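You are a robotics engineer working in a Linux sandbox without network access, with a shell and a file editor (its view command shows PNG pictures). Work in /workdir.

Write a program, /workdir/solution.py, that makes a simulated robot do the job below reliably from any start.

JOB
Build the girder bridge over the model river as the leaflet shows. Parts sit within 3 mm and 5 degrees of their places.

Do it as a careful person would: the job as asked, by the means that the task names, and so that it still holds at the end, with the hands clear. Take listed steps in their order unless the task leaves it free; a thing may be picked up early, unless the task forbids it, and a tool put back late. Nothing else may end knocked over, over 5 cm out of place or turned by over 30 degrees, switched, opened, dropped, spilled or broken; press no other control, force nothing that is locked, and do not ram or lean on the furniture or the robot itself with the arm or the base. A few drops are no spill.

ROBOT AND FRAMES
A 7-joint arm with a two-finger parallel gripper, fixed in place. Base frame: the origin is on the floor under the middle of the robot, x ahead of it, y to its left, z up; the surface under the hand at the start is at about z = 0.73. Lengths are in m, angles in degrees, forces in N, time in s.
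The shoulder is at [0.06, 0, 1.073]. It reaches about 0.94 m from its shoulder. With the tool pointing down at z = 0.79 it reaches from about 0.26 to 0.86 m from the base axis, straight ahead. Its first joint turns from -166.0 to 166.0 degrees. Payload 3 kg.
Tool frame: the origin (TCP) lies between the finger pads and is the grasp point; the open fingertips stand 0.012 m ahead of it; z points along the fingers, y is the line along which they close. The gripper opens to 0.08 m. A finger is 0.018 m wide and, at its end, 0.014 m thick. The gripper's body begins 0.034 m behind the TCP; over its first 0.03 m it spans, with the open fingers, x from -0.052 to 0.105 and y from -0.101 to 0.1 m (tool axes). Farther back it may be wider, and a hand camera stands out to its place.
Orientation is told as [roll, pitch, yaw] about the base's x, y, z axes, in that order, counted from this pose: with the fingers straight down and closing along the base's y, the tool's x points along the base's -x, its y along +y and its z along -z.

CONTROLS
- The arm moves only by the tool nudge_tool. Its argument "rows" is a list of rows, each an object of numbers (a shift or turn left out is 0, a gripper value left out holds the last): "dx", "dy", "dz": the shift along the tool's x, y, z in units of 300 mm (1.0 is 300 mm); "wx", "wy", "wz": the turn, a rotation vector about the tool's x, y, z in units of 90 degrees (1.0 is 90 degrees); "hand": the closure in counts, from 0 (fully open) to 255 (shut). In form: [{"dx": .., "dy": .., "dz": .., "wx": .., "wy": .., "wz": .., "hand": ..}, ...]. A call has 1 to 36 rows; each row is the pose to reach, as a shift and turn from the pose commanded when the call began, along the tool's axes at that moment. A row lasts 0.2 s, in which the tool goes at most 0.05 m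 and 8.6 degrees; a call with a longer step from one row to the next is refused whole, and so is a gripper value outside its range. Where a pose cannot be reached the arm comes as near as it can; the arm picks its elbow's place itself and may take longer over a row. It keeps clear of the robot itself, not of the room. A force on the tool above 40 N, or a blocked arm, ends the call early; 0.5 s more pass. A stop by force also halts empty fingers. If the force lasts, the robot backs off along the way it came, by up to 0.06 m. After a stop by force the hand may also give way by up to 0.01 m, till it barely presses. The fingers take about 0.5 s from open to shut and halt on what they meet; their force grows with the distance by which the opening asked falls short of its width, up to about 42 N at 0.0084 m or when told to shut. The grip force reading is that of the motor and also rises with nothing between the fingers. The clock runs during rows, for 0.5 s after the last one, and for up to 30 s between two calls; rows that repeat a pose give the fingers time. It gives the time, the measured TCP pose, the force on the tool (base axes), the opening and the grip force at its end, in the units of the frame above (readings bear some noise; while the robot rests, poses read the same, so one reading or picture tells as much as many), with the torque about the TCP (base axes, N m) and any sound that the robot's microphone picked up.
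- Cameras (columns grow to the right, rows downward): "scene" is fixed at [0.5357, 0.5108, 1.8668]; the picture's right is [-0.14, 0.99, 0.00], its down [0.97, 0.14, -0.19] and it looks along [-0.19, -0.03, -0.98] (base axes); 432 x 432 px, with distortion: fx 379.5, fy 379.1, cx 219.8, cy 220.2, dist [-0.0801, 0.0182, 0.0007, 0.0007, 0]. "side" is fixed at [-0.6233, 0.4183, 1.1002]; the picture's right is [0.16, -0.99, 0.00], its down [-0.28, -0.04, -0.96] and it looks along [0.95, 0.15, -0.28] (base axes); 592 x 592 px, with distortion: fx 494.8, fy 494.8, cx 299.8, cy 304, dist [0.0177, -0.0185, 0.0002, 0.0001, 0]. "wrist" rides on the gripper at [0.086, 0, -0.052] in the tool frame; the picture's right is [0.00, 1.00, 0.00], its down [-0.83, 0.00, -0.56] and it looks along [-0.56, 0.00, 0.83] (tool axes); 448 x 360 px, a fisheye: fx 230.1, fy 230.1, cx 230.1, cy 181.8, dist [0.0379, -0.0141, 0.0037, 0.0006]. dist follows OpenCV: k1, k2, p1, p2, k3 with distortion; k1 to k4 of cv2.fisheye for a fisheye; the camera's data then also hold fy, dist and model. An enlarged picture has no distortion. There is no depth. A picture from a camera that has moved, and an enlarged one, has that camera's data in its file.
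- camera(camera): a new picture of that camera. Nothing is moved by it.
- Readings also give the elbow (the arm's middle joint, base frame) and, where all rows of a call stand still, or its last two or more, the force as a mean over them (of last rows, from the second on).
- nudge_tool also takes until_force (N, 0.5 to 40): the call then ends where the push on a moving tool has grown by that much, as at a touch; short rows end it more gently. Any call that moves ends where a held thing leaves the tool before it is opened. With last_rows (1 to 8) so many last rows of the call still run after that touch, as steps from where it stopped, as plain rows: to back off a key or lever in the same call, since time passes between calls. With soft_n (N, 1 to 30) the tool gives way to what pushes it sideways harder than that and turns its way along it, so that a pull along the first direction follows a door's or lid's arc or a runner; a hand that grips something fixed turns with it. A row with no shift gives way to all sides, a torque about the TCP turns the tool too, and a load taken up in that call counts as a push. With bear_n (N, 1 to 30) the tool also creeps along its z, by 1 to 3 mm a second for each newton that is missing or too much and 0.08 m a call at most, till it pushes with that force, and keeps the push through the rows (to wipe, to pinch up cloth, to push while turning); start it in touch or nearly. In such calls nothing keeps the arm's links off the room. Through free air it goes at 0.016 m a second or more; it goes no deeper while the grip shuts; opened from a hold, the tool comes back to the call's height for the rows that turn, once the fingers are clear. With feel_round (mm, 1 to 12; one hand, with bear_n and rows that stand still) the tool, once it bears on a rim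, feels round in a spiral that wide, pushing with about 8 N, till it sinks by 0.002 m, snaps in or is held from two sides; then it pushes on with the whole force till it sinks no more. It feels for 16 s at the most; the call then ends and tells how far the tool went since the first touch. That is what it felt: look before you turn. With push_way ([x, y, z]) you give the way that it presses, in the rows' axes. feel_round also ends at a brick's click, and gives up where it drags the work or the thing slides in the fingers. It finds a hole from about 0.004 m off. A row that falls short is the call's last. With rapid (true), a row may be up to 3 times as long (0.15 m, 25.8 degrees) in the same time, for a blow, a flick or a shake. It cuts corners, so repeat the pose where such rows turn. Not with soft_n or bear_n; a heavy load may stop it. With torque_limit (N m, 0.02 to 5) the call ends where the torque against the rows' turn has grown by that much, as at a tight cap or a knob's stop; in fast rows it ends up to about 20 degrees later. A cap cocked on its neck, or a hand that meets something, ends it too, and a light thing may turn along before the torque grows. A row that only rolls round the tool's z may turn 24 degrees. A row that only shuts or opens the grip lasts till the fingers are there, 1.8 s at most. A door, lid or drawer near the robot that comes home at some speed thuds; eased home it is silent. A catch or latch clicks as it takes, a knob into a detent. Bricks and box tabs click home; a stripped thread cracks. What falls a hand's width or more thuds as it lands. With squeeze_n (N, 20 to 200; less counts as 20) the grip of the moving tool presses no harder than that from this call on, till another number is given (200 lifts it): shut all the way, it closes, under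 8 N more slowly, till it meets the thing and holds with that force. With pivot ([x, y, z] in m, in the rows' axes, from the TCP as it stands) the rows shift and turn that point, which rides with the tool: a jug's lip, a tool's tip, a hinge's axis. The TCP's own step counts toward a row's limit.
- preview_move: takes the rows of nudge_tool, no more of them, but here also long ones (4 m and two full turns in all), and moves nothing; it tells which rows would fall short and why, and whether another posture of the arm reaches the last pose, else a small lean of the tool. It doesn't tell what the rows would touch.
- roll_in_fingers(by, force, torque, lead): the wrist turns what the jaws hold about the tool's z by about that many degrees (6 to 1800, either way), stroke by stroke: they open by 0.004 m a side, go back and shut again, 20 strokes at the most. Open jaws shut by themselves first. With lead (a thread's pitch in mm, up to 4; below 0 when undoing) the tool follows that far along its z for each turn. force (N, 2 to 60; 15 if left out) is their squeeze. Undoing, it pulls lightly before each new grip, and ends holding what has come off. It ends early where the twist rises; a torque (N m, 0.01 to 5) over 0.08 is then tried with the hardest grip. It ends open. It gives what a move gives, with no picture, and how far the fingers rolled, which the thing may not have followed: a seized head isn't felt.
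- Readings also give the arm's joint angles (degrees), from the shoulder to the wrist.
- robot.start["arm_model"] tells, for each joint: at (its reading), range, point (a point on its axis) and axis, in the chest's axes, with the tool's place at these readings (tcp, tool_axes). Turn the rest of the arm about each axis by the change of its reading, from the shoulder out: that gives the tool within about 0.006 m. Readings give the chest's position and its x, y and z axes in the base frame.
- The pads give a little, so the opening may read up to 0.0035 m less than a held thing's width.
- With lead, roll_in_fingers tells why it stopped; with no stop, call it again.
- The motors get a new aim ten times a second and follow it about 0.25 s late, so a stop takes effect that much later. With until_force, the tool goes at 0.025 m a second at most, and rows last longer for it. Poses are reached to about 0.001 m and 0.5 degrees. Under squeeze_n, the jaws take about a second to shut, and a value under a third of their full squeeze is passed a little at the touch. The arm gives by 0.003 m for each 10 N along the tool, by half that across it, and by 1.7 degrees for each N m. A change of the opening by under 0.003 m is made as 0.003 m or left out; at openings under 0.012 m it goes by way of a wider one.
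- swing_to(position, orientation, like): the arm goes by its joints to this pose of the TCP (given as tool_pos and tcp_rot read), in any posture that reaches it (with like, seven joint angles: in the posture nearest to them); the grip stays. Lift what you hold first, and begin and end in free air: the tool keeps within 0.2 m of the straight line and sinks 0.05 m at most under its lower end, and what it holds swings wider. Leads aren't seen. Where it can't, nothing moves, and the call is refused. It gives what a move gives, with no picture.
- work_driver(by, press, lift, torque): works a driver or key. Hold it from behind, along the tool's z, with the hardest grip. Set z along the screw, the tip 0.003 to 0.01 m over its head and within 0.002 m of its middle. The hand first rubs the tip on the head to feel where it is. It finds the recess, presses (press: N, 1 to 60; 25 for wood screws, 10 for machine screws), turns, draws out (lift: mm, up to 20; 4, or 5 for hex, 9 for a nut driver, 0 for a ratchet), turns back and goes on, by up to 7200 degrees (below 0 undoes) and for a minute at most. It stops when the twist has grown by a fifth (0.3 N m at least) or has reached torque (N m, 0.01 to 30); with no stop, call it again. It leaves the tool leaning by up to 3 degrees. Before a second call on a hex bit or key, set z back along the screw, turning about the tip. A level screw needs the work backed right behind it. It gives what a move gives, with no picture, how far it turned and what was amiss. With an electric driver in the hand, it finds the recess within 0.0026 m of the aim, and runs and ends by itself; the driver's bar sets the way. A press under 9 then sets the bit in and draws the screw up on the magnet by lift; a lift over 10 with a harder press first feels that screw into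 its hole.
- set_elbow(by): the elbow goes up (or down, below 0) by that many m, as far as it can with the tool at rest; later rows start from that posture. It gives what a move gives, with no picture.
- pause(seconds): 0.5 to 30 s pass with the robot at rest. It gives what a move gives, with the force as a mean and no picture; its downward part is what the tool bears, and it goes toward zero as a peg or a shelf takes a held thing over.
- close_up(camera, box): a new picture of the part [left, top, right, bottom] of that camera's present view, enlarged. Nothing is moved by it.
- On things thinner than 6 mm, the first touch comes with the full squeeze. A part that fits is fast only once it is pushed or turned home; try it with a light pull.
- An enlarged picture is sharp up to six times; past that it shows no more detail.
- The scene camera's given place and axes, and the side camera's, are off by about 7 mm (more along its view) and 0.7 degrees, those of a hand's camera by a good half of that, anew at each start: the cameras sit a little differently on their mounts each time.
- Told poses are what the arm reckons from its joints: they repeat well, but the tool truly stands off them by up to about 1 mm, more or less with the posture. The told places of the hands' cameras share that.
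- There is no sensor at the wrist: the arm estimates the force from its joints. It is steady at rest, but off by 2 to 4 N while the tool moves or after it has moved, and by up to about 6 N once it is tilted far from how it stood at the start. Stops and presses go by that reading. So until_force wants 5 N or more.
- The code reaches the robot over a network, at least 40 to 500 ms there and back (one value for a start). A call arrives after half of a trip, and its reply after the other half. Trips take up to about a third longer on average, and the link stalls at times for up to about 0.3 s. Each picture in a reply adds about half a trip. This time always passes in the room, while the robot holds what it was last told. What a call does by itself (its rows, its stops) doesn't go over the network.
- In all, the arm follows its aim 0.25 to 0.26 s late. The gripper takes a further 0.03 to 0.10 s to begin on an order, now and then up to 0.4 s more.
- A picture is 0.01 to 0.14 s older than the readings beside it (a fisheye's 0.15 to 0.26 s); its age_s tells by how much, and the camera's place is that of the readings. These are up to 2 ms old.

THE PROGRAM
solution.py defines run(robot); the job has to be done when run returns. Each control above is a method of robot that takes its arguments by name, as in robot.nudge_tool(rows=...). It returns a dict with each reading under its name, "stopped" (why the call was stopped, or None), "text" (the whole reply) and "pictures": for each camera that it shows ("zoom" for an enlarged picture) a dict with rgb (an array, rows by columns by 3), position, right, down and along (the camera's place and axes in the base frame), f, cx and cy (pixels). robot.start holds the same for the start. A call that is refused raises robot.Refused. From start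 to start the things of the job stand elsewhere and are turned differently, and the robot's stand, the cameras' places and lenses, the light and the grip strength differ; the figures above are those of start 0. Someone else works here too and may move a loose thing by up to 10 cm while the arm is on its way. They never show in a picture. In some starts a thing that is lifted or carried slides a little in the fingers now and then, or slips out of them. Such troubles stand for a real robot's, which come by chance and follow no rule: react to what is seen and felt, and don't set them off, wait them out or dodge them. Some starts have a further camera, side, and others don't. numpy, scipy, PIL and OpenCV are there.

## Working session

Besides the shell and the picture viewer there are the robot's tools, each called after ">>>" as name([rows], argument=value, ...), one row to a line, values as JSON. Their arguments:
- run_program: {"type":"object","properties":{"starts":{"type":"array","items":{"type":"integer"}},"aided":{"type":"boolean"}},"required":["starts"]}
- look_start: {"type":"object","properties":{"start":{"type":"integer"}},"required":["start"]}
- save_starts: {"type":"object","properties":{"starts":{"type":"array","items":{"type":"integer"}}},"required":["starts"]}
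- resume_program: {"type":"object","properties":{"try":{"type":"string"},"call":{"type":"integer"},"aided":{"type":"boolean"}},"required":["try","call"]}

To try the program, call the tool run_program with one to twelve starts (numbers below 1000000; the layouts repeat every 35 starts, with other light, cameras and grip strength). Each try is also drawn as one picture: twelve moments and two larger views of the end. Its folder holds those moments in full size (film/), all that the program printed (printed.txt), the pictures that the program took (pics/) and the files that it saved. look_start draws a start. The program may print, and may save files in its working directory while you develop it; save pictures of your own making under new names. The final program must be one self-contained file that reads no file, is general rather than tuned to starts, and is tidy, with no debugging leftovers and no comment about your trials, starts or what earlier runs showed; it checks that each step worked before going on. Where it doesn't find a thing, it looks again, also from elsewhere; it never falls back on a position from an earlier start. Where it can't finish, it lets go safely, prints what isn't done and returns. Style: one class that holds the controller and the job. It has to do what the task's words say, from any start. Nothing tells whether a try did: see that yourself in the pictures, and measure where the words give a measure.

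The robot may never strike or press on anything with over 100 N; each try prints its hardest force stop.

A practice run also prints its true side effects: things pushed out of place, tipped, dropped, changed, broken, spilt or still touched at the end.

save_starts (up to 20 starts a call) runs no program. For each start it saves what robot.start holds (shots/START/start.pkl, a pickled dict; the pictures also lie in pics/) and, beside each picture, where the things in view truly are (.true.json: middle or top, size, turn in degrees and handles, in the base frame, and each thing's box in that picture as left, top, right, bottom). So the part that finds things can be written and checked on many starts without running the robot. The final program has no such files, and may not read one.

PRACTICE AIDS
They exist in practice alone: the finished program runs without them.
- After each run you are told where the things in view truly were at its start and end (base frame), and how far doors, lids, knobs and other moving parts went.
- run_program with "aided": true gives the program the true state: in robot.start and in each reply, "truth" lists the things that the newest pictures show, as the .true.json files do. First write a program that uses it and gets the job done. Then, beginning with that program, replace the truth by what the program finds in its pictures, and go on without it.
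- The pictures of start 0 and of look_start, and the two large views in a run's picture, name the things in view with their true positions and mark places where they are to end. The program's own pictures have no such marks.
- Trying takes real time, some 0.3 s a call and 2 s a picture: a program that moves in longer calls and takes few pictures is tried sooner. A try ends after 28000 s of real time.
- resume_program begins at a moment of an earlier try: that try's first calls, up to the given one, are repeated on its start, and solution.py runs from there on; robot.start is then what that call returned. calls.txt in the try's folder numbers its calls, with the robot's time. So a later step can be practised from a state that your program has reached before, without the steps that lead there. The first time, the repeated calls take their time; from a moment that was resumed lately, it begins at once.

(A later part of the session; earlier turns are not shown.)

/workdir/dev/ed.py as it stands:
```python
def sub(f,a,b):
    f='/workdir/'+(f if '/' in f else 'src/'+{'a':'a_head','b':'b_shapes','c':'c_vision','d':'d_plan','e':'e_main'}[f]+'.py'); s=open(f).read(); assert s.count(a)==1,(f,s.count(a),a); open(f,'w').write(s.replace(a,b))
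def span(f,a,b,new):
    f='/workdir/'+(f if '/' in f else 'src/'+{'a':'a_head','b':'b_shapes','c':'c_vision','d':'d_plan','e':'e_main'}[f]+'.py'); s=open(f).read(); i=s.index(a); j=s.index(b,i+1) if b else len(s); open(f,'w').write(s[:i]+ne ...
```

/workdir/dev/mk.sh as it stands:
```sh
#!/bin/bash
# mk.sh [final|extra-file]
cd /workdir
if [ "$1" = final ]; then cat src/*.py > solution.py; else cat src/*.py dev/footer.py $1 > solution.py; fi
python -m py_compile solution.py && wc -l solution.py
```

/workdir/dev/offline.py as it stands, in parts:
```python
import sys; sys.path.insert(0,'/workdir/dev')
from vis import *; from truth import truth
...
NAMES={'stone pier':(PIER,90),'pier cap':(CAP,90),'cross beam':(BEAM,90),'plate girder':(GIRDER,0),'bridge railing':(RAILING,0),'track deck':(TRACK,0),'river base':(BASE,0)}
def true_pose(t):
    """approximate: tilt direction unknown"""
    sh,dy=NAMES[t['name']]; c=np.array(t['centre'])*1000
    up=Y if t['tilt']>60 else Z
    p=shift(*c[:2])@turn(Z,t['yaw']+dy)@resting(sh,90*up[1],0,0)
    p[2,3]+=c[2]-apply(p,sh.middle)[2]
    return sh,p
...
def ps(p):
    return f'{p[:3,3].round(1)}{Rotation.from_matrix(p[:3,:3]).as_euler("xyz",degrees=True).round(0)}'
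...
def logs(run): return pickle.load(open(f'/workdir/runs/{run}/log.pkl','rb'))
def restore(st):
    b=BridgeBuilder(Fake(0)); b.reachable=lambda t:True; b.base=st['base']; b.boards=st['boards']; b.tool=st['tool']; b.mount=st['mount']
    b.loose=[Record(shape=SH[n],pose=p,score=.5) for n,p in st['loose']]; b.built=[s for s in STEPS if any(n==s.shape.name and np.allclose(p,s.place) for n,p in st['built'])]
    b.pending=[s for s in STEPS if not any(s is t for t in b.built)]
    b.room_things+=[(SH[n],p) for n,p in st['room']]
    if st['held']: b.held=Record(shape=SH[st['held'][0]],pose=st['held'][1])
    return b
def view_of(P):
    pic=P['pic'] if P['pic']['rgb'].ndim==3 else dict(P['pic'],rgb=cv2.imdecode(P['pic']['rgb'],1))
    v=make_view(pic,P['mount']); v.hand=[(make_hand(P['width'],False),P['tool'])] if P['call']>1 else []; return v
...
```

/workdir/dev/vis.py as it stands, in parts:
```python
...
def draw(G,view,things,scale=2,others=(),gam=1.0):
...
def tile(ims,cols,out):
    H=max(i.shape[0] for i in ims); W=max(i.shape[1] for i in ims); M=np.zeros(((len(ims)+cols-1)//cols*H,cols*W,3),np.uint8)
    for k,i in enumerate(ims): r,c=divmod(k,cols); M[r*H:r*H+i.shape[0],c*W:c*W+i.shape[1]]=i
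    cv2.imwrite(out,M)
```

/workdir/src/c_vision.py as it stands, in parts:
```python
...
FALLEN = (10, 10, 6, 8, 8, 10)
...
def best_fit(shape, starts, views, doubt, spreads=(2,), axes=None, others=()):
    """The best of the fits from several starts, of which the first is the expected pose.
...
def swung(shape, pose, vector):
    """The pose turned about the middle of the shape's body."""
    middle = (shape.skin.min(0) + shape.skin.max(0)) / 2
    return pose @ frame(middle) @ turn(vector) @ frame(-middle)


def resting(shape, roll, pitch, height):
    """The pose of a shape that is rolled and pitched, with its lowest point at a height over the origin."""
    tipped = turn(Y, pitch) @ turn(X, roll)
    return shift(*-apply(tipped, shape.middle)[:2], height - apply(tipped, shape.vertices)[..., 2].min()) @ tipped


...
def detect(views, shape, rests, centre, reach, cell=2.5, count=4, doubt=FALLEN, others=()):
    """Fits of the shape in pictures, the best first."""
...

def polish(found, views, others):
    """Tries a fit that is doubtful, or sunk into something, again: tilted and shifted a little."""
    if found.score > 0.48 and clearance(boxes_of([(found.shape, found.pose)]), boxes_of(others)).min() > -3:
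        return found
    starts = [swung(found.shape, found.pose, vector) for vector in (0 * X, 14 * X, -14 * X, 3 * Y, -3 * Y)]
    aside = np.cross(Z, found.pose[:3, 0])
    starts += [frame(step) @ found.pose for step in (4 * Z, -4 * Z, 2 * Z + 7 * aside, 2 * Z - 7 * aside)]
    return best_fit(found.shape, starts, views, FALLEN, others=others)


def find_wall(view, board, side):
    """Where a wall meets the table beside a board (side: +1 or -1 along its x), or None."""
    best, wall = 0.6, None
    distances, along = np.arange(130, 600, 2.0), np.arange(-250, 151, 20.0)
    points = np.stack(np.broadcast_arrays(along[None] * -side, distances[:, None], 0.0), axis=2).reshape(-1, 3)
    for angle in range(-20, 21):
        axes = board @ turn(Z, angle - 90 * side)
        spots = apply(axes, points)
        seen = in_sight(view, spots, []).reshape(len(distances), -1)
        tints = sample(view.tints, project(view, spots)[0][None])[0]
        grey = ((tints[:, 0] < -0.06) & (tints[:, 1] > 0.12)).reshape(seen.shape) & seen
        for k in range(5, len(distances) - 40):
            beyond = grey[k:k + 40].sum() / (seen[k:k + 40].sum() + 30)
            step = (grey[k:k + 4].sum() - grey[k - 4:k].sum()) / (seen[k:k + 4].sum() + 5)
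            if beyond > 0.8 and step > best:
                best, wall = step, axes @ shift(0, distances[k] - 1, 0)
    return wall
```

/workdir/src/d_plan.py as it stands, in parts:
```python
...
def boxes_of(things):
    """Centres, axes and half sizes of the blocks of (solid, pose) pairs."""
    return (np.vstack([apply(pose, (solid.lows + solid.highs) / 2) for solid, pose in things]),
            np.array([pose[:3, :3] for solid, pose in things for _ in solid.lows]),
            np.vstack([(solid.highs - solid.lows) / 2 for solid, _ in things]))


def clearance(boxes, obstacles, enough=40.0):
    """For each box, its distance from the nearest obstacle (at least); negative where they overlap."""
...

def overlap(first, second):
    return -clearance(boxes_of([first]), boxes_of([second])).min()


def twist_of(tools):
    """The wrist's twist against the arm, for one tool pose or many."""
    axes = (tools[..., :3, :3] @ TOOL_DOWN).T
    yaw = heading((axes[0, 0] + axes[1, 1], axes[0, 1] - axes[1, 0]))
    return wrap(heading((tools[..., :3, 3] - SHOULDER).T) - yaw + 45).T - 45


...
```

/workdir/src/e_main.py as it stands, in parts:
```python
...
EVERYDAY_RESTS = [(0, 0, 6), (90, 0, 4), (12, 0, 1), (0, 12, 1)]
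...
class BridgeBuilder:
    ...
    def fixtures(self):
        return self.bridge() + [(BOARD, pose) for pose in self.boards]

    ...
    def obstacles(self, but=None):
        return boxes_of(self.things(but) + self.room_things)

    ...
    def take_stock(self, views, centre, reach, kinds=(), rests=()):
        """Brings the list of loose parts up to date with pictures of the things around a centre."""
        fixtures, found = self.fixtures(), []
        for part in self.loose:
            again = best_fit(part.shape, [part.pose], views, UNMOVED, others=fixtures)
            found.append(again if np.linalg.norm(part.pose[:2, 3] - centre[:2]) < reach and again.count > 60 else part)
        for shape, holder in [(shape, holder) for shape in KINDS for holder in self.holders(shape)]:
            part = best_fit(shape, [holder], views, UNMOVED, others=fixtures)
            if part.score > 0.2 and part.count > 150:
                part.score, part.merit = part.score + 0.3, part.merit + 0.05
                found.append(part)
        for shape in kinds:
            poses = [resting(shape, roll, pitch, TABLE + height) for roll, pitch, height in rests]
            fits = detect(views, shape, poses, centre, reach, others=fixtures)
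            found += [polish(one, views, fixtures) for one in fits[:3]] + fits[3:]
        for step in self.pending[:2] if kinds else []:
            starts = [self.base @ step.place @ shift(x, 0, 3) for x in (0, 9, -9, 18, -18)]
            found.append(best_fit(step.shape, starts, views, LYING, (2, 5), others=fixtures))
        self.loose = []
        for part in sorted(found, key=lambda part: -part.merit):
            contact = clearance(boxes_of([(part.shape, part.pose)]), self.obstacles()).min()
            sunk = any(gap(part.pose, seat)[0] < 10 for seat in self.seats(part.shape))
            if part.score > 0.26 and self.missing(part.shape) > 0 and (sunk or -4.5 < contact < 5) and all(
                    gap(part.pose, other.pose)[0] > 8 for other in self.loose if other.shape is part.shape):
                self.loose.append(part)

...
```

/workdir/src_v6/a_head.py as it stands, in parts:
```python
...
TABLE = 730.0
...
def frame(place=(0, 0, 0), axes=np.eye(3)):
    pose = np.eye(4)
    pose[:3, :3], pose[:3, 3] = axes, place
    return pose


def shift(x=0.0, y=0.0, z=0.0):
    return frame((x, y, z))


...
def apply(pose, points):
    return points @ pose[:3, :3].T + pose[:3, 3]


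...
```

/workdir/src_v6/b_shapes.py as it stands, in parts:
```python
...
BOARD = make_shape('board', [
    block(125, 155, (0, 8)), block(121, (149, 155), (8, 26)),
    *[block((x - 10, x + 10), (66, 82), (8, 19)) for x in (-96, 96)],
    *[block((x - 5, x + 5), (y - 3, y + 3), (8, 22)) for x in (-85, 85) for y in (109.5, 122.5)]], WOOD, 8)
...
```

```bash
cd /workdir && python - <<'EOF'
import sys; sys.path.insert(0,'/workdir/dev')
from ed import *
span('d','def overlap(','def twist_of','')
EOF
cat > tmp/p.py <<'EOF'
import sys; sys.path.insert(0,'/workdir/dev')
from offline import *
ims=[]
for run,name in [a.split(':') for a in sys.argv[1:]]:
    P,_=logs(run); w=[i for i,p in enumerate(P) if p['where']=='survey_board']; b=restore(P[w[1]]['state']); loose=b.loose; b.loose=[]
    for k,i in enumerate(w):
        for t in P[i-1]['truth']:
            if name in t['name'] and t['name'] in NAMES and np.linalg.norm(np.multiply(t['centre'],1000)-b.boards[k][:3,3])<250 and min([np.linalg.norm(apply(p.pose,p.shape.middle)-np.multiply(t['centre'],1000)) for p in loose])>4:
                shape,pose=true_pose(t); views=[view_of(P[i-2]),view_of(P[i-1])]; centre=apply(b.boards[k],np.array([0,-30,0]))
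                print(run,t['name'],t['centre'],t['tilt'])
                def say(tag,f): print('  ',tag,ps(f.pose),round(np.linalg.norm(apply(f.pose,shape.middle)-np.multiply(t['centre'],1000)),1),f'{f.match:.2f} {f.colour:.2f} {f.score:.2f} {f.merit:.3f}', round(clearance(boxes_of([(shape,f.pose)]),b.obstacles()).min(),1))
                f=best_fit(shape,[pose,swung(shape,pose,180*X)][:1+(t['tilt']>60)],views,FALLEN,(1,2),others=b.fixtures()); say('truth',f)
                ims+= [draw(G,v,[(shape,f.pose)],1,others=[]) for v in views]
                for n,f in enumerate(detect(views,shape,[resting(shape,r[0],r[1],TABLE+r[2]) for r in EVERYDAY_RESTS],centre,260,others=b.fixtures())[:5]):
                    say(n,f)
                    if n<3: say('  pol',polish(f,views,b.fixtures()))
tile(ims,4,'/workdir/tmp/a.png')
EOF
python tmp/p.py 027_start314:beam 027_start314:deck 027_start311:beam 015_start109:cap 022_start175:cap 015_start116:cap
```

```text
027_start314 cross beam [0.198, 0.746, 0.748] 0
   truth [197.3 745.9 735.9][ -0.  -0. -75.] 2.3 0.56 1.00 0.56 0.230 -1.8
   0 [253.2 539.9 737. ][  0.   1. 117.] 213.2 0.63 1.00 0.63 0.308 -1.4
     pol [253.2 539.9 737. ][  0.   1. 117.] 213.2 0.63 1.00 0.63 0.308 -1.4
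   1 [197.2 747.  733.8][ -0.   5. 105.] 4.8 0.54 1.00 0.54 0.237 -8.5
     pol [197.9 747.2 730.9][ -2.   6. 105.] 7.5 0.54 0.99 0.54 0.221 -11.9
   2 [193.5 762.6 734.6][  2.   2. -75.] 17.2 0.40 0.76 0.30 0.088 -5.4
     pol [193.5 763.  734.5][  3.   7. -75.] 16.8 0.41 0.75 0.31 0.097 -9.6
   3 [203.  731.4 730.6][  5.  -4. -75.] 16.4 0.40 0.75 0.30 0.084 -11.5
   4 [248.1 536.8 739.3][ 79.   1. 116.] 213.2 0.38 0.71 0.27 0.061 -5.3
027_start314 track deck [0.788, 0.183, 0.743] 2
   truth [789.9 182.9 733. ][ -1.  -1. 128.] 2.4 0.60 0.51 0.31 0.175 -2.5
   0 [785.1 179.8 734.2][  4.  -2. 125.] 3.8 0.42 0.69 0.29 0.107 -1.7
     pol [786.7 180.3 732.8][  6.  -1. 126.] 2.9 0.47 0.54 0.25 0.116 -4.6
   1 [800.1 190.9 732.2][  5.  -1. 128.] 15.4 0.37 0.74 0.27 0.077 -5.2
     pol [800.9 191.9 733. ][  2.  -2. 128.] 16.1 0.38 0.75 0.29 0.086 -2.4
   2 [778.  196.  752.2][ -4.  14. 127.] 25.5 0.39 0.57 0.22 0.075 -9.7
     pol [778.6 196.2 751. ][ -6.  14. 127.] 24.7 0.40 0.62 0.25 0.083 -13.1
   3 [800.6 191.7 733.6][-14.  -0. 134.] 13.3 0.36 0.79 0.28 0.069 -8.7
   4 [786.4 203.5 733.6][ -9.  -1. 133.] 19.6 0.36 0.71 0.25 0.064 -5.5
027_start311 cross beam [0.14, 0.786, 0.736] 90
   truth [144.8 779.3 731.9][  91.    0. -138.] 4.6 0.62 0.98 0.61 0.261 -4.7
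   0 [208.2 487.8 737.4][   2.    1. -117.] 306.0 0.66 1.00 0.66 0.351 0.0
     pol [208.2 487.8 737.4][   2.    1. -117.] 306.0 0.66 1.00 0.66 0.351 0.0
   1 [208.2 487.7 737.2][-2. -0. 63.] 306.0 0.64 1.00 0.64 0.298 -0.1
     pol [208.2 487.7 737.2][-2. -0. 63.] 306.0 0.64 1.00 0.64 0.298 -0.1
   2 [209.5 487.  737. ][   7.   -0. -117.] 306.4 0.59 1.00 0.59 0.274 -0.9
     pol [209.5 487.  737. ][   7.   -0. -117.] 306.4 0.59 1.00 0.59 0.274 -0.9
   3 [144.8 779.3 732. ][  90.    0. -138.] 4.6 0.62 0.98 0.60 0.262 -4.6
   4 [202.5 472.5 738.1][   9.    0. -117.] 318.9 0.40 0.73 0.29 0.092 -0.0
015_start109 pier cap [0.043, 0.665, 0.746] 0
   truth [ 42.8 665.  736.4][ 4.  1. 76.] 1.2 0.47 0.80 0.37 0.172 -3.4
   0 [ 41.6 665.2 734.7][ 9.  1. 76.] 2.9 0.49 0.80 0.39 0.177 -7.2
     pol [ 41.5 665.3 734.2][ 8.  0. 76.] 3.4 0.48 0.80 0.39 0.175 -6.7
   1 [ 42.4 665.  735.6][ 5.  1. 76.] 1.9 0.48 0.80 0.39 0.173 -4.9
     pol [ 42.2 664.9 734.9][ 5.  2. 76.] 2.6 0.49 0.81 0.39 0.175 -6.0
   2 [ 41.8 665.7 734.2][  -7.    4. -106.] 3.4 0.48 0.80 0.38 0.166 -8.6
     pol [ 41.5 665.3 734. ][  -8.   -0. -104.] 3.6 0.48 0.80 0.39 0.174 -6.9
   3 [ 38.9 654.3 732.9][  -5.   -2. -104.] 12.1 0.35 0.55 0.19 0.054 -7.9
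   4 [ 79.3 656.3 730.2][ 126.    3. -105.] 36.9 0.61 -0.08 -0.05 0.023 -23.6
022_start175 pier cap [0.136, 0.681, 0.746] 0
   truth [138.4 683.2 733.5][  8.   2. -71.] 4.6 0.50 0.85 0.42 0.199 -7.7
   0 [138.5 683.7 733.3][ -9.  -1. 109.] 5.0 0.50 0.85 0.43 0.204 -8.0
     pol [138.5 683.7 732.9][ -9.  -2. 109.] 5.3 0.50 0.85 0.43 0.203 -8.7
   1 [137.7 683.1 734.5][ -5.   0. 109.] 3.7 0.48 0.85 0.41 0.193 -5.1
     pol [138.2 683.3 733.8][ -8.  -0. 109.] 4.4 0.50 0.85 0.42 0.201 -6.2
   2 [138.2 682.9 734.4][ -8.   3. 108.] 3.9 0.49 0.84 0.41 0.183 -7.9
     pol [138.2 683.1 734.1][ -7.   1. 109.] 4.1 0.50 0.85 0.42 0.198 -6.6
   3 [142.4 671.8 733. ][ -7.   4. 108.] 11.3 0.34 0.61 0.21 0.056 -10.1
   4 [127.6 760.2 761.9][116.   2. 140.] 85.9 0.41 0.14 0.06 0.019 -1.2
015_start116 pier cap [0.113, 0.696, 0.746] 0
   truth [112.9 696.1 737.4][ -2.  -0. 155.] 0.3 0.55 0.84 0.47 0.258 -1.5
   0 [113.4 696.1 736.7][ -3.  -3. 156.] 1.1 0.57 0.84 0.49 0.267 -4.7
     pol [113.6 696.1 736.7][ -4.  -3. 156.] 1.3 0.57 0.84 0.48 0.265 -4.9
   1 [113.6 696.4 735.9][  4.   6. -23.] 2.1 0.57 0.72 0.41 0.227 -7.8
     pol [113.4 696.2 736.7][  4.   4. -24.] 1.3 0.58 0.82 0.47 0.260 -5.5
   2 [124.2 691.4 736.1][  4.   3. -24.] 12.6 0.44 0.52 0.23 0.109 -5.5
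     pol [124.4 690.8 736.9][  2.   1. -25.] 12.7 0.44 0.54 0.24 0.115 -2.7
   3 [106.5 696.1 742.3][ -6.  13. 148.] 9.8 0.35 0.67 0.24 0.078 0.1
   4 [317.9 672.6 748.5][109.  14. 125.] 212.7 0.38 0.67 0.25 0.029 -20.8
```

View /workdir/tmp/a.png

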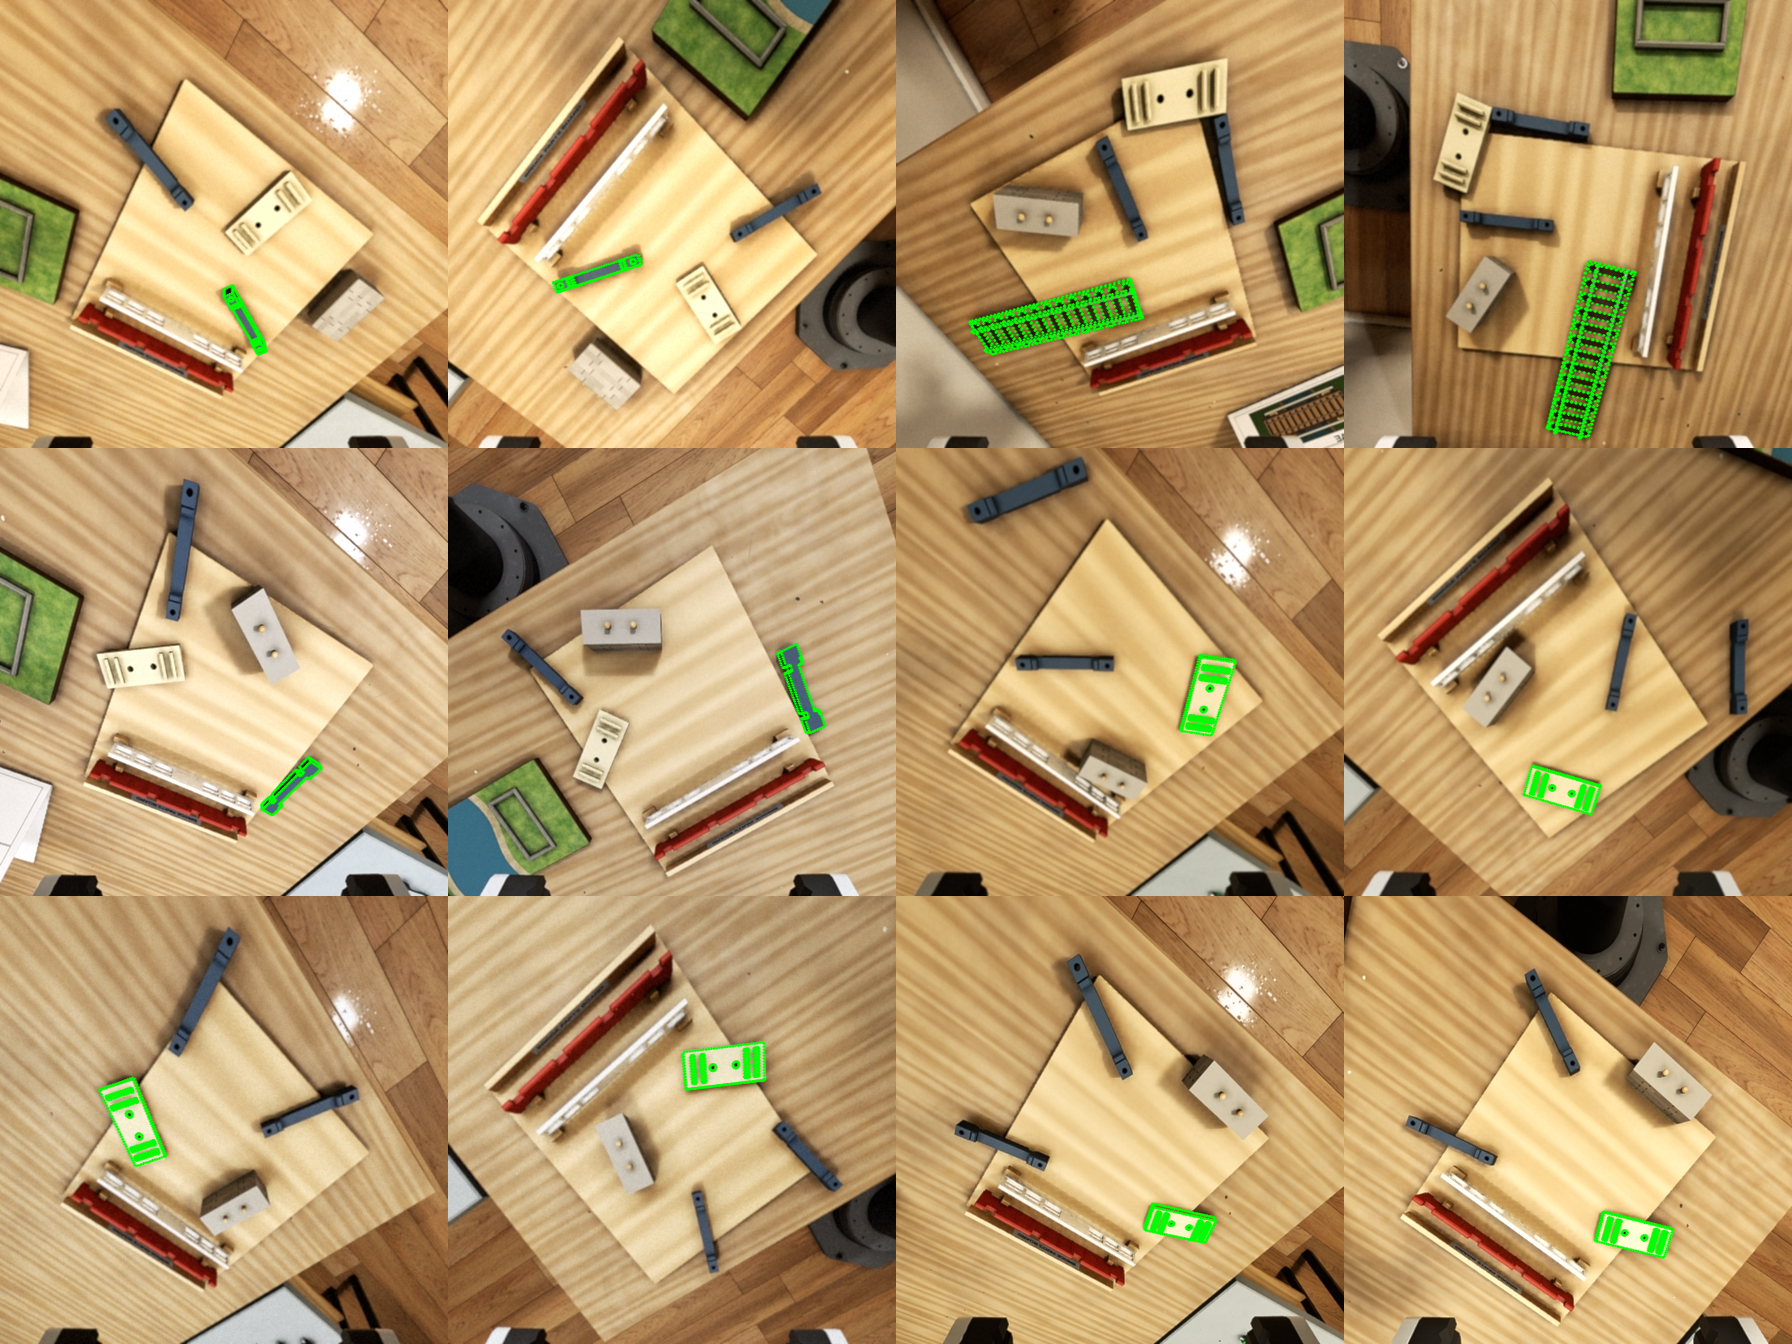

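```bash
cd /workdir && python - <<'EOF'
import sys; sys.path.insert(0,'/workdir/dev')
from ed import *
span('c','def polish(','def find_wall','''def polish(found, views, others):
    """Tries a doubtful fit again, tilted and shifted a little."""
    if found.score > 0.48:
        return found
    starts = [swung(found.shape, found.pose, vector) for vector in (0 * X, 14 * X, -14 * X, 3 * Y, -3 * Y)]
    aside = np.cross(Z, found.pose[:3, 0])
    starts += [frame(step) @ found.pose for step in (4 * Z, -4 * Z, 5 * aside, -5 * aside)]
    return best_fit(found.shape, starts, views, FALLEN, others=others)


''')
sub('e','''            found += [polish(one, views, fixtures) for one in fits[:3]] + fits[3:]
''','''            for part in [polish(one, views, fixtures) for one in fits[:3]] + fits[3:]:
                # From afar, shadows make a part seem to have sunk into what it rests on.
                depth = -clearance(boxes_of([(shape, part.pose)]), ground).min()
                part.pose = shift(z=np.clip(depth - 3, 0, 5)) @ part.pose
                found.append(part)
''')
sub('e','''        fixtures, found = self.fixtures(), []
''','''        fixtures, found = self.fixtures(), []
        ground = boxes_of(self.room_things[:1] + [(BOARD, pose) for pose in self.boards])
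''')
EOF
(python dev/surv.py 027_start314 027_start311 015_start109 024_start215 027_start280 025_start243 025_start262 > tmp/s1.txt &  python dev/surv.py 027_start301 022_start175 015_start116 024_start211 027_start307 027_start304 027_start289 > tmp/s2.txt; wait); cat tmp/s1.txt tmp/s2.txt; sed -n 92,103p runs/027_start304/log.txt | cut -c9-200; sed -n 140,157p runs/027_start304/log.txt | cut -c9-200;  sed -n 266,280p runs/027_start289/log.txt | cut -c9-200
```

```text
027_start314 13 13 pier:8/t90 34s
027_start311 13 13  25s
015_start109 13 13  28s
024_start215 13 13  29s
027_start280 13 13  29s
025_start243 13 13  28s
025_start262 13 13  26s
027_start301 13 13  28s
022_start175 13 13 girder:4/t0 28s
015_start116 13 13  29s
024_start211 13 13  31s
027_start307 13 13 pier:9/t90 31s
027_start304 13 13  31s
027_start289 13 13  27s
  base [-0.4 0.4 0.6 0.1 0 -0.2] m=0.61
  misfit pier 0.28 [-0.5 -0.3 0.6 -0.2 0.5 0.1] [501 314.5 746.4][-0.1 0.5 -40.2] m=0.64/0.28 n=335
== complete cap 2
  plan 2.64 grasp [0 0 13.5][180 0 180] open 45.0 direct
  #73 nudge 16 [] t=123.9 [715.2 107.1 832.4] [25.3, -0.4, 53.3] e [1.5 0.6 -0.5 0 -0.3 -0.1] F [0 -1 0] w 45.1 q [49 12 80 8 71 -52] 
  #74 pic 23 creep [-0.7 -0.8 -0.5 0 0 -0.1]
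  #75 nudge 8 [] t=126.3 [683 130.4 818.4] [-2.8, -0.3, 52.7] e [1.2 -0.1 -0.6 0 -0.3 0.4] F [0 -2 0] w 45.1 q [35 3 109 -7 34 -36] 
  #76 pic 24 creep [0.1 -0.2 0.7 0 0 0]
  locate cap 1.0 [-0.4 1.7 -0.3 3.1 -0.2 -0.1] [683.7 129.2 737.3][0.2 -0.5 53] m=0.66/0.29 n=753
  #77 nudge 2 [] t=127.9 [684.2 128.8 796.5] [0.0, 0.2, 53.1] e [1.1 0.1 -0.1 0 -0.1 0.3] F [1 -1 0] w 45.1 q [38 5 106 -5 36 -38] 
  #78 nudge 5 ['until'] t=130.2 [683.8 128.7 763.3] [0.1, 0.2, 53.1] e [1.4 0.4 -11.4 0 0.1 0.3] F [0 -1 1] w 45.1 q [43 4 105 -6 33 -38] stopped in row 5: the force on the tool changed by as 
!! pick the fingers met something beside the cap []
== complete cap 3
  plan 0.66 grasp [-14 0 13.5][180 0 0] open 52.0 direct
  #111 nudge 22 [] t=176.1 [146.3 730.9 837] [-30.5, -4.2, 104.8] e [1.2 1.3 0.7 0.3 -0.2 0.1] F [-2 -2 1] w 52.1 q [46 6 88 -50 43 20] 
  #112 pic 33 creep [-0.4 -0.4 0.4 0.1 0 0]
  #113 nudge 8 [] t=178.5 [190.7 743.7 820.3] [-2.3, -4.0, 104.9] e [0.8 1.4 1 0.2 0 0] F [0 -3 1] w 52.1 q [56 24 76 -26 49 -12] 
  #114 pic 34 creep [0.1 0.2 -0.4 0 0 0]
  locate cap 1.0 [0.4 -0.8 -0.1 -2.3 -4.2 0] [196.2 734.6 738.2][0.1 0 -75.1] m=0.69/0.30 n=783
  plan 0.13 grasp [0 0 13.5][180 0 0] open 52.0 direct
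  #117 nudge 8 [] t=181.5 [155.2 724.3 834.7] [-27.9, 0.1, 104.9] e [0.7 1.2 1 0.2 0.1 -0.1] F [-1 -3 0] w 52.1 q [47 8 86 -47 47 13] 
  #118 pic 35 creep [0.1 -0.3 0.2 0 0 0]
  #119 nudge 8 [] t=183.9 [195.9 735.8 818.3] [0.1, -0.2, 105.2] e [0.3 0.9 0.8 0.1 0 -0.3] F [-1 -2 0] w 52.1 q [57 23 73 -24 55 -15] 
  #120 pic 36 creep [0.3 0.3 0.2 0 -0.1 0]
  locate cap 1.0 [0.1 -0.1 -0.3 0.1 0 0] [196.1 734.3 737.9][0.1 0 -75.1] m=0.69/0.32 n=793
  #121 nudge 2 [] t=185.5 [197.1 734.7 797.3] [0.0, -0.2, 104.7] e [1.2 0.8 0.8 0.2 -0.3 -0.1] F [-1 -2 1] w 52.1 q [59 23 72 -24 53 -14] 
  #122 nudge 5 ['until'] t=187.9 [196.3 736.1 752] [-0.2, 0.2, 104.8] e [0.4 1 1 0.5 -0.1 0] F [-1 -1 -1] w 52.1 q [64 21 68 -25 52 -14] 
  #123 nudge 2 ['squee'] t=189.3 [196.6 736 752.1] [-0.2, 0.2, 104.7] e [0.6 0.7 0.9 0.5 -0.1 0.1] F [-1 -1 -1] w 0.0 q [64 21 68 -25 52 -14] 
!! pick the fingers did not close on the cap []
== recover 3
  misfit cross beam 0.17 [-0.1 0.5 -0.3 0.5 -0.3 0.3] [430.4 331.3 820.2][0.4 -0.3 147.7] m=0.66/0.32 n=412
== complete cross beam 7
  plan 0.14 grasp [0 0 13.5][180 0 0] open 26.0 direct
  #211 nudge 16 [] t=287.2 [347.1 568.3 829.4] [-28.8, 0.2, -147.3] e [0.2 -0.1 0.6 0.3 0 0] F [3 -1 0] w 26.1 q [38 34 116 18 21 -176] 
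  #212 set_e 0 ['by'] t=288.2 [347.5 568.4 829.7] [-28.8, 0.2, -147.3] e [0 0 0 0 0 0] F [2 0 0] w 26.1 q [36 27 115 30 23 -184] 
  #213 pic 59 creep [0.1 -0.5 0 -0.1 0 -0.1]
  #214 nudge 8 [] t=290.4 [323.1 602.7 817.6] [0.0, -0.1, -147.4] e [-0.3 -0.1 0.3 -0.5 -0.1 0.2] F [1 -1 1] w 26.1 q [39 0 102 0 40 -146] 
  #215 pic 60 creep [0.1 -0.3 -0.1 0 0.1 0]
  locate cross beam 1.0 [-0.2 0.1 -0.6 0.5 0.3 0.1] [323.1 602.7 737.3][0.9 0.2 32.8] m=0.70/0.36 n=420
  #216 nudge 2 [] t=291.8 [323.1 603.1 796.4] [-0.4, -0.4, -146.9] e [-0.4 0 0.2 -0.1 -0.2 0] F [0 0 -1] w 26.1 q [41 0 101 1 38 -148] 
  #217 nudge 5 ['until'] t=294.1 [324 603.2 751.5] [0.0, -0.1, -147.4] e [0.2 0.5 0.1 -0.1 0 0.2] F [1 0 0] w 26.1 q [47 0 99 0 34 -146] 
  #218 nudge 2 ['squee'] t=295.3 [323.9 603.2 751.6] [0.0, -0.1, -147.4] e [0.1 0.5 0 -0.1 0 0.2] F [1 1 0] w 0.0 q [47 0 99 0 34 -146] 
!! pick the fingers did not close on the cross beam []
== recover 7
  #219 nudge 9 [] t=297.6 [324.2 603 912.4] [0.0, -0.1, -147.4] e [-0.3 0.5 -0.2 -0.1 0 0.2] F [2 -1 1] w 0.0 q [29 1 102 0 49 -146] 
```

```bash
cd /workdir && dev/mk.sh
```

```text
1660 solution.py
```

>>> run_program(starts=[301,283,322,326,330,342,349,333], aided=true)

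```text
start 301: the program ran to its end; ended at 538 s after 368 calls; force stops 0; side effects: none; picture: runs/028_start301/film.png
truly, at the start (base frame, m): river base middle [0.427, 0.55, 0.742], turned -45.0 degrees; stone pier middle [-0.027, 0.76, 0.763], turned 86.0 degrees; pier cap middle [0.107, 0.771, 0.746], turned 60.0 degrees; plate girder middle [0.227, 0.817, 0.757], turned -44.0 degrees; cross beam middle [0.18, 0.611, 0.748], turned -11.0 degrees; cross beam middle [0.037, 0.651, 0.748], turned 119.0 degrees; bridge railing middle [0.198, 0.787, 0.758], turned -44.0 degrees; stone pier middle [0.641, 0.097, 0.746], turned 150.0 degrees; pier cap middle [0.517, 0.166, 0.746], turned -102.0 degrees; plate girder middle [0.664, 0.379, 0.757], turned -42.0 degrees; cross beam middle [0.494, 0.244, 0.748], turned -42.0 degrees; cross beam middle [0.456, 0.279, 0.748], turned -42.0 degrees; bridge railing middle [0.635, 0.348, 0.758], turned -42.0 degrees; track deck middle [0.592, 0.3, 0.747], turned -42.0 degrees; bridge parts board middle [0.146, 0.734, 0.743], turned -44.0 degrees
truly, at the end (base frame, m): river base middle [0.427, 0.55, 0.742], turned -45.0 degrees; stone pier middle [0.487, 0.49, 0.773], turned -45.0 degrees; pier cap middle [0.368, 0.611, 0.8], turned -45.0 degrees; plate girder middle [0.406, 0.529, 0.815], turned -45.0 degrees; cross beam middle [0.359, 0.618, 0.831], turned -45.0 degrees; cross beam middle [0.405, 0.573, 0.831], turned 135.0 degrees; bridge railing middle [0.396, 0.518, 0.85], turned -45.0 degrees; stone pier middle [0.368, 0.61, 0.773], turned 134.0 degrees; pier cap middle [0.487, 0.49, 0.8], turned -45.0 degrees; plate girder middle [0.448, 0.572, 0.815], turned -45.0 degrees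; cross beam middle [0.45, 0.528, 0.831], turned -45.0 degrees; cross beam middle [0.495, 0.482, 0.831], turned -45.0 degrees; bridge railing middle [0.459, 0.582, 0.85], turned -45.0 degrees; track deck middle [0.427, 0.549, 0.838], turned -45.0 degrees; bridge leaflet middle [0.632, 0.689, 0.863], turned -42.0 degrees; bridge deck board middle [0.586, 0.294, 0.743], turned -42.0 degrees
The bridge is built.

start 283: the program ran to its end; ended at 596 s after 396 calls; force stops 0; side effects: none; picture: runs/028_start283/film.png
truly, at the start (base frame, m): river base middle [0.427, 0.447, 0.742], turned -103.0 degrees; stone pier middle [0.142, 0.646, 0.765], turned -140.0 degrees; pier cap middle [0.119, 0.512, 0.745], turned -109.0 degrees; plate girder middle [0.259, 0.764, 0.757], turned -44.0 degrees; cross beam middle [0.276, 0.621, 0.748], turned -142.0 degrees; cross beam middle [0.206, 0.565, 0.748], turned 6.0 degrees; bridge railing middle [0.23, 0.734, 0.758], turned -44.0 degrees; stone pier middle [0.785, 0.079, 0.757], turned 143.0 degrees; pier cap middle [0.553, 0.086, 0.746], turned -38.0 degrees; plate girder middle [0.728, 0.297, 0.757], turned -45.0 degrees; cross beam middle [0.599, 0.179, 0.748], turned 35.0 degrees; cross beam middle [0.476, 0.24, 0.736], turned 135.0 degrees; bridge railing middle [0.699, 0.267, 0.758], turned -45.0 degrees; track deck middle [0.653, 0.221, 0.747], turned -45.0 degrees; bridge deck board middle [0.646, 0.215, 0.743], turned -45.0 degrees
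truly, at the end (base frame, m): river base middle [0.427, 0.447, 0.742], turned -103.0 degrees; stone pier middle [0.408, 0.364, 0.773], turned -103.0 degrees; pier cap middle [0.446, 0.53, 0.8], turned -103.0 degrees; plate girder middle [0.397, 0.453, 0.815], turned -103.0 degrees; cross beam middle [0.448, 0.54, 0.831], turned -103.0 degrees; cross beam middle [0.419, 0.415, 0.831], turned -103.0 degrees; bridge railing middle [0.383, 0.457, 0.85], turned -103.0 degrees; stone pier middle [0.446, 0.529, 0.773], turned -103.0 degrees; pier cap middle [0.407, 0.364, 0.8], turned 77.0 degrees; plate girder middle [0.455, 0.439, 0.815], turned -103.0 degrees; cross beam middle [0.405, 0.353, 0.831], turned 77.0 degrees; cross beam middle [0.433, 0.477, 0.831], turned -103.0 degrees; bridge railing middle [0.47, 0.436, 0.85], turned -103.0 degrees; track deck middle [0.426, 0.445, 0.838], turned -103.0 degrees; bridge leaflet middle [0.771, 0.609, 0.863], turned -37.0 degrees; bridge deck board middle [0.646, 0.215, 0.743], turned -45.0 degrees
The bridge is built.

start 322: the program ran to its end; ended at 648 s after 346 calls; force stops 0; side effects: none; picture: runs/028_start322/film.png
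truly, at the start (base frame, m): river base middle [0.496, 0.46, 0.742], turned -144.0 degrees; stone pier middle [0.27, 0.68, 0.765], turned 113.0 degrees; pier cap middle [0.195, 0.582, 0.746], turned 144.0 degrees; plate girder middle [0.336, 0.761, 0.757], turned -42.0 degrees; cross beam middle [0.158, 0.736, 0.748], turned 149.0 degrees; cross beam middle [0.337, 0.574, 0.748], turned -91.0 degrees; bridge railing middle [0.308, 0.73, 0.758], turned -42.0 degrees; stone pier middle [0.677, 0.023, 0.757], turned 46.0 degrees; pier cap middle [0.745, 0.074, 0.746], turned 19.0 degrees; plate girder middle [0.809, 0.298, 0.757], turned -43.0 degrees; cross beam middle [0.639, 0.164, 0.748], turned -43.0 degrees; cross beam middle [0.568, 0.174, 0.748], turned 158.0 degrees; bridge railing middle [0.781, 0.268, 0.758], turned -43.0 degrees; track deck middle [0.736, 0.22, 0.747], turned -43.0 degrees; bridge parts board middle [0.258, 0.676, 0.743], turned -42.0 degrees
truly, at the end (base frame, m): river base middle [0.496, 0.46, 0.742], turned -144.0 degrees; stone pier middle [0.565, 0.509, 0.773], turned 36.0 degrees; pier cap middle [0.565, 0.509, 0.8], turned -144.0 degrees; plate girder middle [0.479, 0.484, 0.815], turned -144.0 degrees; cross beam middle [0.47, 0.441, 0.831], turned -144.0 degrees; cross beam middle [0.574, 0.515, 0.831], turned -144.0 degrees; bridge railing middle [0.47, 0.495, 0.85], turned -144.0 degrees; stone pier middle [0.427, 0.41, 0.773], turned 36.0 degrees; pier cap middle [0.427, 0.411, 0.8], turned 35.0 degrees; plate girder middle [0.514, 0.435, 0.815], turned -144.0 degrees; cross beam middle [0.522, 0.479, 0.831], turned 36.0 degrees; cross beam middle [0.418, 0.403, 0.831], turned -145.0 degrees; bridge railing middle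 [0.522, 0.422, 0.85], turned 36.0 degrees; track deck middle [0.495, 0.459, 0.838], turned -144.0 degrees; bridge leaflet middle [0.788, 0.599, 0.863], turned -51.0 degrees; bridge deck board middle [0.73, 0.213, 0.743], turned -43.0 degrees
The bridge is built.

start 326: the program ran to its end; ended at 507 s after 343 calls; force stops 0; side effects: none; picture: runs/028_start326/film.png
truly, at the start (base frame, m): river base middle [0.437, 0.302, 0.742], turned -122.0 degrees; stone pier middle [0.057, 0.533, 0.765], turned -139.0 degrees; pier cap middle [0.113, 0.696, 0.746], turned 65.0 degrees; plate girder middle [0.283, 0.681, 0.757], turned -49.0 degrees; cross beam middle [0.306, 0.541, 0.748], turned -127.0 degrees; cross beam middle [0.165, 0.445, 0.748], turned 16.0 degrees; bridge railing middle [0.252, 0.654, 0.758], turned -49.0 degrees; stone pier middle [0.677, -0.025, 0.764], turned 25.0 degrees; pier cap middle [0.592, 0.041, 0.746], turned -40.0 degrees; plate girder middle [0.707, 0.224, 0.757], turned -40.0 degrees; cross beam middle [0.544, 0.081, 0.748], turned -40.0 degrees; cross beam middle [0.504, 0.115, 0.748], turned -40.0 degrees; bridge railing middle [0.68, 0.192, 0.758], turned -40.0 degrees; track deck middle [0.638, 0.142, 0.747], turned -40.0 degrees; bridge parts board middle [0.196, 0.605, 0.743], turned -49.0 degrees; bridge leaflet middle [0.705, 0.527, 0.863], turned -35.0 degrees
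truly, at the end (base frame, m): river base middle [0.437, 0.302, 0.742], turned -122.0 degrees; stone pier middle [0.481, 0.374, 0.773], turned -122.0 degrees; pier cap middle [0.482, 0.374, 0.8], turned 58.0 degrees; plate girder middle [0.413, 0.318, 0.815], turned -122.0 degrees; cross beam middle [0.489, 0.384, 0.831], turned -121.0 degrees; cross beam middle [0.455, 0.33, 0.831], turned 58.0 degrees; bridge railing middle [0.4, 0.326, 0.85], turned -121.0 degrees; stone pier middle [0.393, 0.23, 0.773], turned 58.0 degrees; pier cap middle [0.393, 0.23, 0.8], turned 58.0 degrees; plate girder middle [0.464, 0.287, 0.815], turned -122.0 degrees; cross beam middle [0.421, 0.275, 0.831], turned 59.0 degrees; cross beam middle [0.388, 0.221, 0.831], turned 59.0 degrees; bridge railing middle [0.476, 0.28, 0.85], turned 58.0 degrees; track deck middle [0.437, 0.302, 0.838], turned -122.0 degrees; bridge leaflet middle [0.705, 0.527, 0.863], turned -35.0 degrees; bridge deck board middle [0.633, 0.135, 0.743], turned -40.0 degrees
The bridge is built.

start 330: the program ran to its end; ended at 510 s after 344 calls; force stops 0; side effects: none; picture: runs/028_start330/film.png
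truly, at the start (base frame, m): river base middle [0.268, 0.503, 0.742], turned 42.0 degrees; stone pier middle [-0.093, 0.664, 0.765], turned -19.0 degrees; pier cap middle [0.046, 0.582, 0.746], turned -71.0 degrees; plate girder middle [0.175, 0.798, 0.757], turned -41.0 degrees; cross beam middle [0.126, 0.627, 0.748], turned 37.0 degrees; cross beam middle [0.145, 0.7, 0.748], turned -140.0 degrees; bridge railing middle [0.148, 0.766, 0.758], turned -41.0 degrees; stone pier middle [0.55, 0.112, 0.765], turned 124.0 degrees; pier cap middle [0.451, 0.128, 0.746], turned 129.0 degrees; plate girder middle [0.603, 0.338, 0.757], turned -45.0 degrees; cross beam middle [0.427, 0.21, 0.748], turned -45.0 degrees; cross beam middle [0.357, 0.249, 0.748], turned 148.0 degrees; bridge railing middle [0.573, 0.308, 0.758], turned -45.0 degrees; track deck middle [0.527, 0.262, 0.747], turned -45.0 degrees; bridge deck board middle [0.521, 0.256, 0.743], turned -45.0 degrees
truly, at the end (base frame, m): river base middle [0.268, 0.503, 0.742], turned 42.0 degrees; stone pier middle [0.33, 0.561, 0.773], turned 42.0 degrees; pier cap middle [0.331, 0.561, 0.8], turned -138.0 degrees; plate girder middle [0.248, 0.525, 0.815], turned 42.0 degrees; cross beam middle [0.339, 0.568, 0.831], turned 42.0 degrees; cross beam middle [0.292, 0.525, 0.831], turned -138.0 degrees; bridge railing middle [0.238, 0.536, 0.85], turned -138.0 degrees; stone pier middle [0.206, 0.446, 0.773], turned -137.0 degrees; pier cap middle [0.205, 0.446, 0.8], turned -138.0 degrees; plate girder middle [0.288, 0.481, 0.815], turned 42.0 degrees; cross beam middle [0.245, 0.481, 0.831], turned 42.0 degrees; cross beam middle [0.197, 0.438, 0.831], turned -138.0 degrees; bridge railing middle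 [0.298, 0.469, 0.85], turned -138.0 degrees; track deck middle [0.269, 0.503, 0.838], turned 42.0 degrees; bridge leaflet middle [0.559, 0.664, 0.863], turned -47.0 degrees; bridge parts board middle [0.099, 0.711, 0.743], turned -41.0 degrees
The bridge is built.

start 342: the program ran to its end; ended at 577 s after 373 calls; force stops 0; side effects: none; picture: runs/028_start342/film.png
truly, at the start (base frame, m): river base middle [0.28, 0.485, 0.742], turned 43.0 degrees; stone pier middle [0.064, 0.545, 0.765], turned -22.0 degrees; pier cap middle [-0.015, 0.644, 0.746], turned -36.0 degrees; plate girder middle [0.134, 0.8, 0.757], turned -36.0 degrees; cross beam middle [0.144, 0.645, 0.748], turned -65.0 degrees; cross beam middle [0.018, 0.759, 0.748], turned -80.0 degrees; bridge railing middle [0.11, 0.766, 0.758], turned -36.0 degrees; stone pier middle [0.537, 0.057, 0.746], turned -73.0 degrees; pier cap middle [0.435, 0.172, 0.746], turned -33.0 degrees; plate girder middle [0.595, 0.339, 0.757], turned -48.0 degrees; cross beam middle [0.413, 0.221, 0.748], turned -48.0 degrees; cross beam middle [0.378, 0.26, 0.748], turned -48.0 degrees; bridge railing middle [0.564, 0.311, 0.758], turned -48.0 degrees; track deck middle [0.515, 0.267, 0.747], turned -48.0 degrees; bridge parts board middle [0.066, 0.706, 0.743], turned -36.0 degrees
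truly, at the end (base frame, m): river base middle [0.28, 0.485, 0.742], turned 43.0 degrees; stone pier middle [0.218, 0.428, 0.773], turned 42.0 degrees; pier cap middle [0.218, 0.427, 0.8], turned -137.0 degrees; plate girder middle [0.259, 0.507, 0.815], turned 43.0 degrees; cross beam middle [0.35, 0.55, 0.831], turned -138.0 degrees; cross beam middle [0.303, 0.506, 0.831], turned -137.0 degrees; bridge railing middle [0.249, 0.518, 0.85], turned -137.0 degrees; stone pier middle [0.342, 0.542, 0.773], turned -137.0 degrees; pier cap middle [0.342, 0.542, 0.8], turned 43.0 degrees; plate girder middle [0.3, 0.463, 0.815], turned -137.0 degrees; cross beam middle [0.256, 0.463, 0.831], turned 43.0 degrees; cross beam middle [0.209, 0.42, 0.831], turned 43.0 degrees; bridge railing middle [0.31, 0.452, 0.85], turned -138.0 degrees; track deck middle [0.28, 0.485, 0.838], turned 43.0 degrees; bridge leaflet middle [0.568, 0.674, 0.863], turned -42.0 degrees; bridge parts board middle [0.067, 0.707, 0.743], turned -36.0 degrees
The bridge is built.

start 349: the program ran to its end; ended at 696 s after 435 calls; force stops 0; side effects: none; picture: runs/028_start349/film.png
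truly, at the start (base frame, m): river base middle [0.506, 0.525, 0.742], turned -40.0 degrees; stone pier middle [0.068, 0.753, 0.746], turned -46.0 degrees; pier cap middle [0.15, 0.617, 0.746], turned -60.0 degrees; plate girder middle [0.316, 0.76, 0.757], turned -47.0 degrees; cross beam middle [0.198, 0.746, 0.748], turned -165.0 degrees; cross beam middle [0.252, 0.54, 0.748], turned 26.0 degrees; bridge railing middle [0.286, 0.731, 0.758], turned -47.0 degrees; stone pier middle [0.647, 0.137, 0.765], turned 15.0 degrees; pier cap middle [0.512, 0.224, 0.746], turned -150.0 degrees; plate girder middle [0.777, 0.339, 0.757], turned -45.0 degrees; cross beam middle [0.603, 0.211, 0.748], turned -45.0 degrees; cross beam middle [0.549, 0.305, 0.74], turned -48.0 degrees; bridge railing middle [0.748, 0.31, 0.758], turned -45.0 degrees; track deck middle [0.788, 0.183, 0.743], turned 128.0 degrees; bridge deck board middle [0.696, 0.257, 0.743], turned -45.0 degrees
truly, at the end (base frame, m): river base middle [0.506, 0.525, 0.742], turned -40.0 degrees; stone pier middle [0.441, 0.579, 0.773], turned 140.0 degrees; pier cap middle [0.441, 0.579, 0.8], turned -40.0 degrees; plate girder middle [0.525, 0.548, 0.815], turned -40.0 degrees; cross beam middle [0.481, 0.545, 0.831], turned 141.0 degrees; cross beam middle [0.431, 0.586, 0.831], turned -40.0 degrees; bridge railing middle [0.476, 0.49, 0.85], turned -40.0 degrees; stone pier middle [0.571, 0.47, 0.773], turned -40.0 degrees; pier cap middle [0.571, 0.471, 0.8], turned 140.0 degrees; plate girder middle [0.486, 0.502, 0.815], turned -40.0 degrees; cross beam middle [0.53, 0.504, 0.831], turned -40.0 degrees; cross beam middle [0.579, 0.464, 0.831], turned -40.0 degrees; bridge railing middle [0.535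, 0.559, 0.85], turned -39.0 degrees; track deck middle [0.506, 0.524, 0.838], turned 140.0 degrees; bridge parts board middle [0.232, 0.68, 0.743], turned -47.0 degrees; bridge leaflet middle [0.752, 0.703, 0.863], turned -32.0 degrees
Trouble: the railing has slipped from the fingers.
The bridge is built.

start 333: the program ran to its end; ended at 611 s after 406 calls; force stops 0; side effects: none; picture: runs/028_start333/film.png
truly, at the start (base frame, m): river base middle [0.36, 0.455, 0.742], turned -119.0 degrees; stone pier middle [0.089, 0.785, 0.765], turned 15.0 degrees; pier cap middle [0.192, 0.658, 0.746], turned -161.0 degrees; plate girder middle [0.244, 0.773, 0.757], turned -50.0 degrees; cross beam middle [0.153, 0.554, 0.748], turned 74.0 degrees; cross beam middle [0.005, 0.714, 0.748], turned -45.0 degrees; bridge railing middle [0.212, 0.747, 0.758], turned -50.0 degrees; stone pier middle [0.646, 0.115, 0.765], turned -88.0 degrees; pier cap middle [0.57, 0.167, 0.746], turned -37.0 degrees; plate girder middle [0.675, 0.356, 0.757], turned -37.0 degrees; cross beam middle [0.519, 0.205, 0.748], turned -37.0 degrees; cross beam middle [0.423, 0.243, 0.747], turned -149.0 degrees; bridge railing middle [0.65, 0.322, 0.758], turned -37.0 degrees; track deck middle [0.611, 0.27, 0.747], turned -37.0 degrees; bridge deck board middle [0.606, 0.263, 0.743], turned -37.0 degrees
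truly, at the end (base frame, m): river base middle [0.36, 0.455, 0.742], turned -119.0 degrees; stone pier middle [0.401, 0.529, 0.773], turned 61.0 degrees; pier cap middle [0.319, 0.381, 0.8], turned -119.0 degrees; plate girder middle [0.335, 0.471, 0.815], turned -119.0 degrees; cross beam middle [0.409, 0.54, 0.831], turned 61.0 degrees; cross beam middle [0.377, 0.484, 0.831], turned -119.0 degrees; bridge railing middle [0.322, 0.477, 0.85], turned -120.0 degrees; stone pier middle [0.319, 0.381, 0.773], turned 61.0 degrees; pier cap middle [0.402, 0.529, 0.8], turned 61.0 degrees; plate girder middle [0.387, 0.441, 0.815], turned -119.0 degrees; cross beam middle [0.346, 0.428, 0.831], turned 61.0 degrees; cross beam middle [0.315, 0.372, 0.831], turned -119.0 degrees; bridge railing middle [0.401, 0.434, 0.85], turned -119.0 degrees; track deck middle [0.362, 0.456, 0.838], turned -119.0 degrees; bridge leaflet middle [0.692, 0.693, 0.863], turned -53.0 degrees; bridge parts board middle [0.155, 0.7, 0.743], turned -50.0 degrees
Trouble: the railing has slipped from the fingers.
Trouble: the railing does not seem to sit right.
The bridge is built.
```

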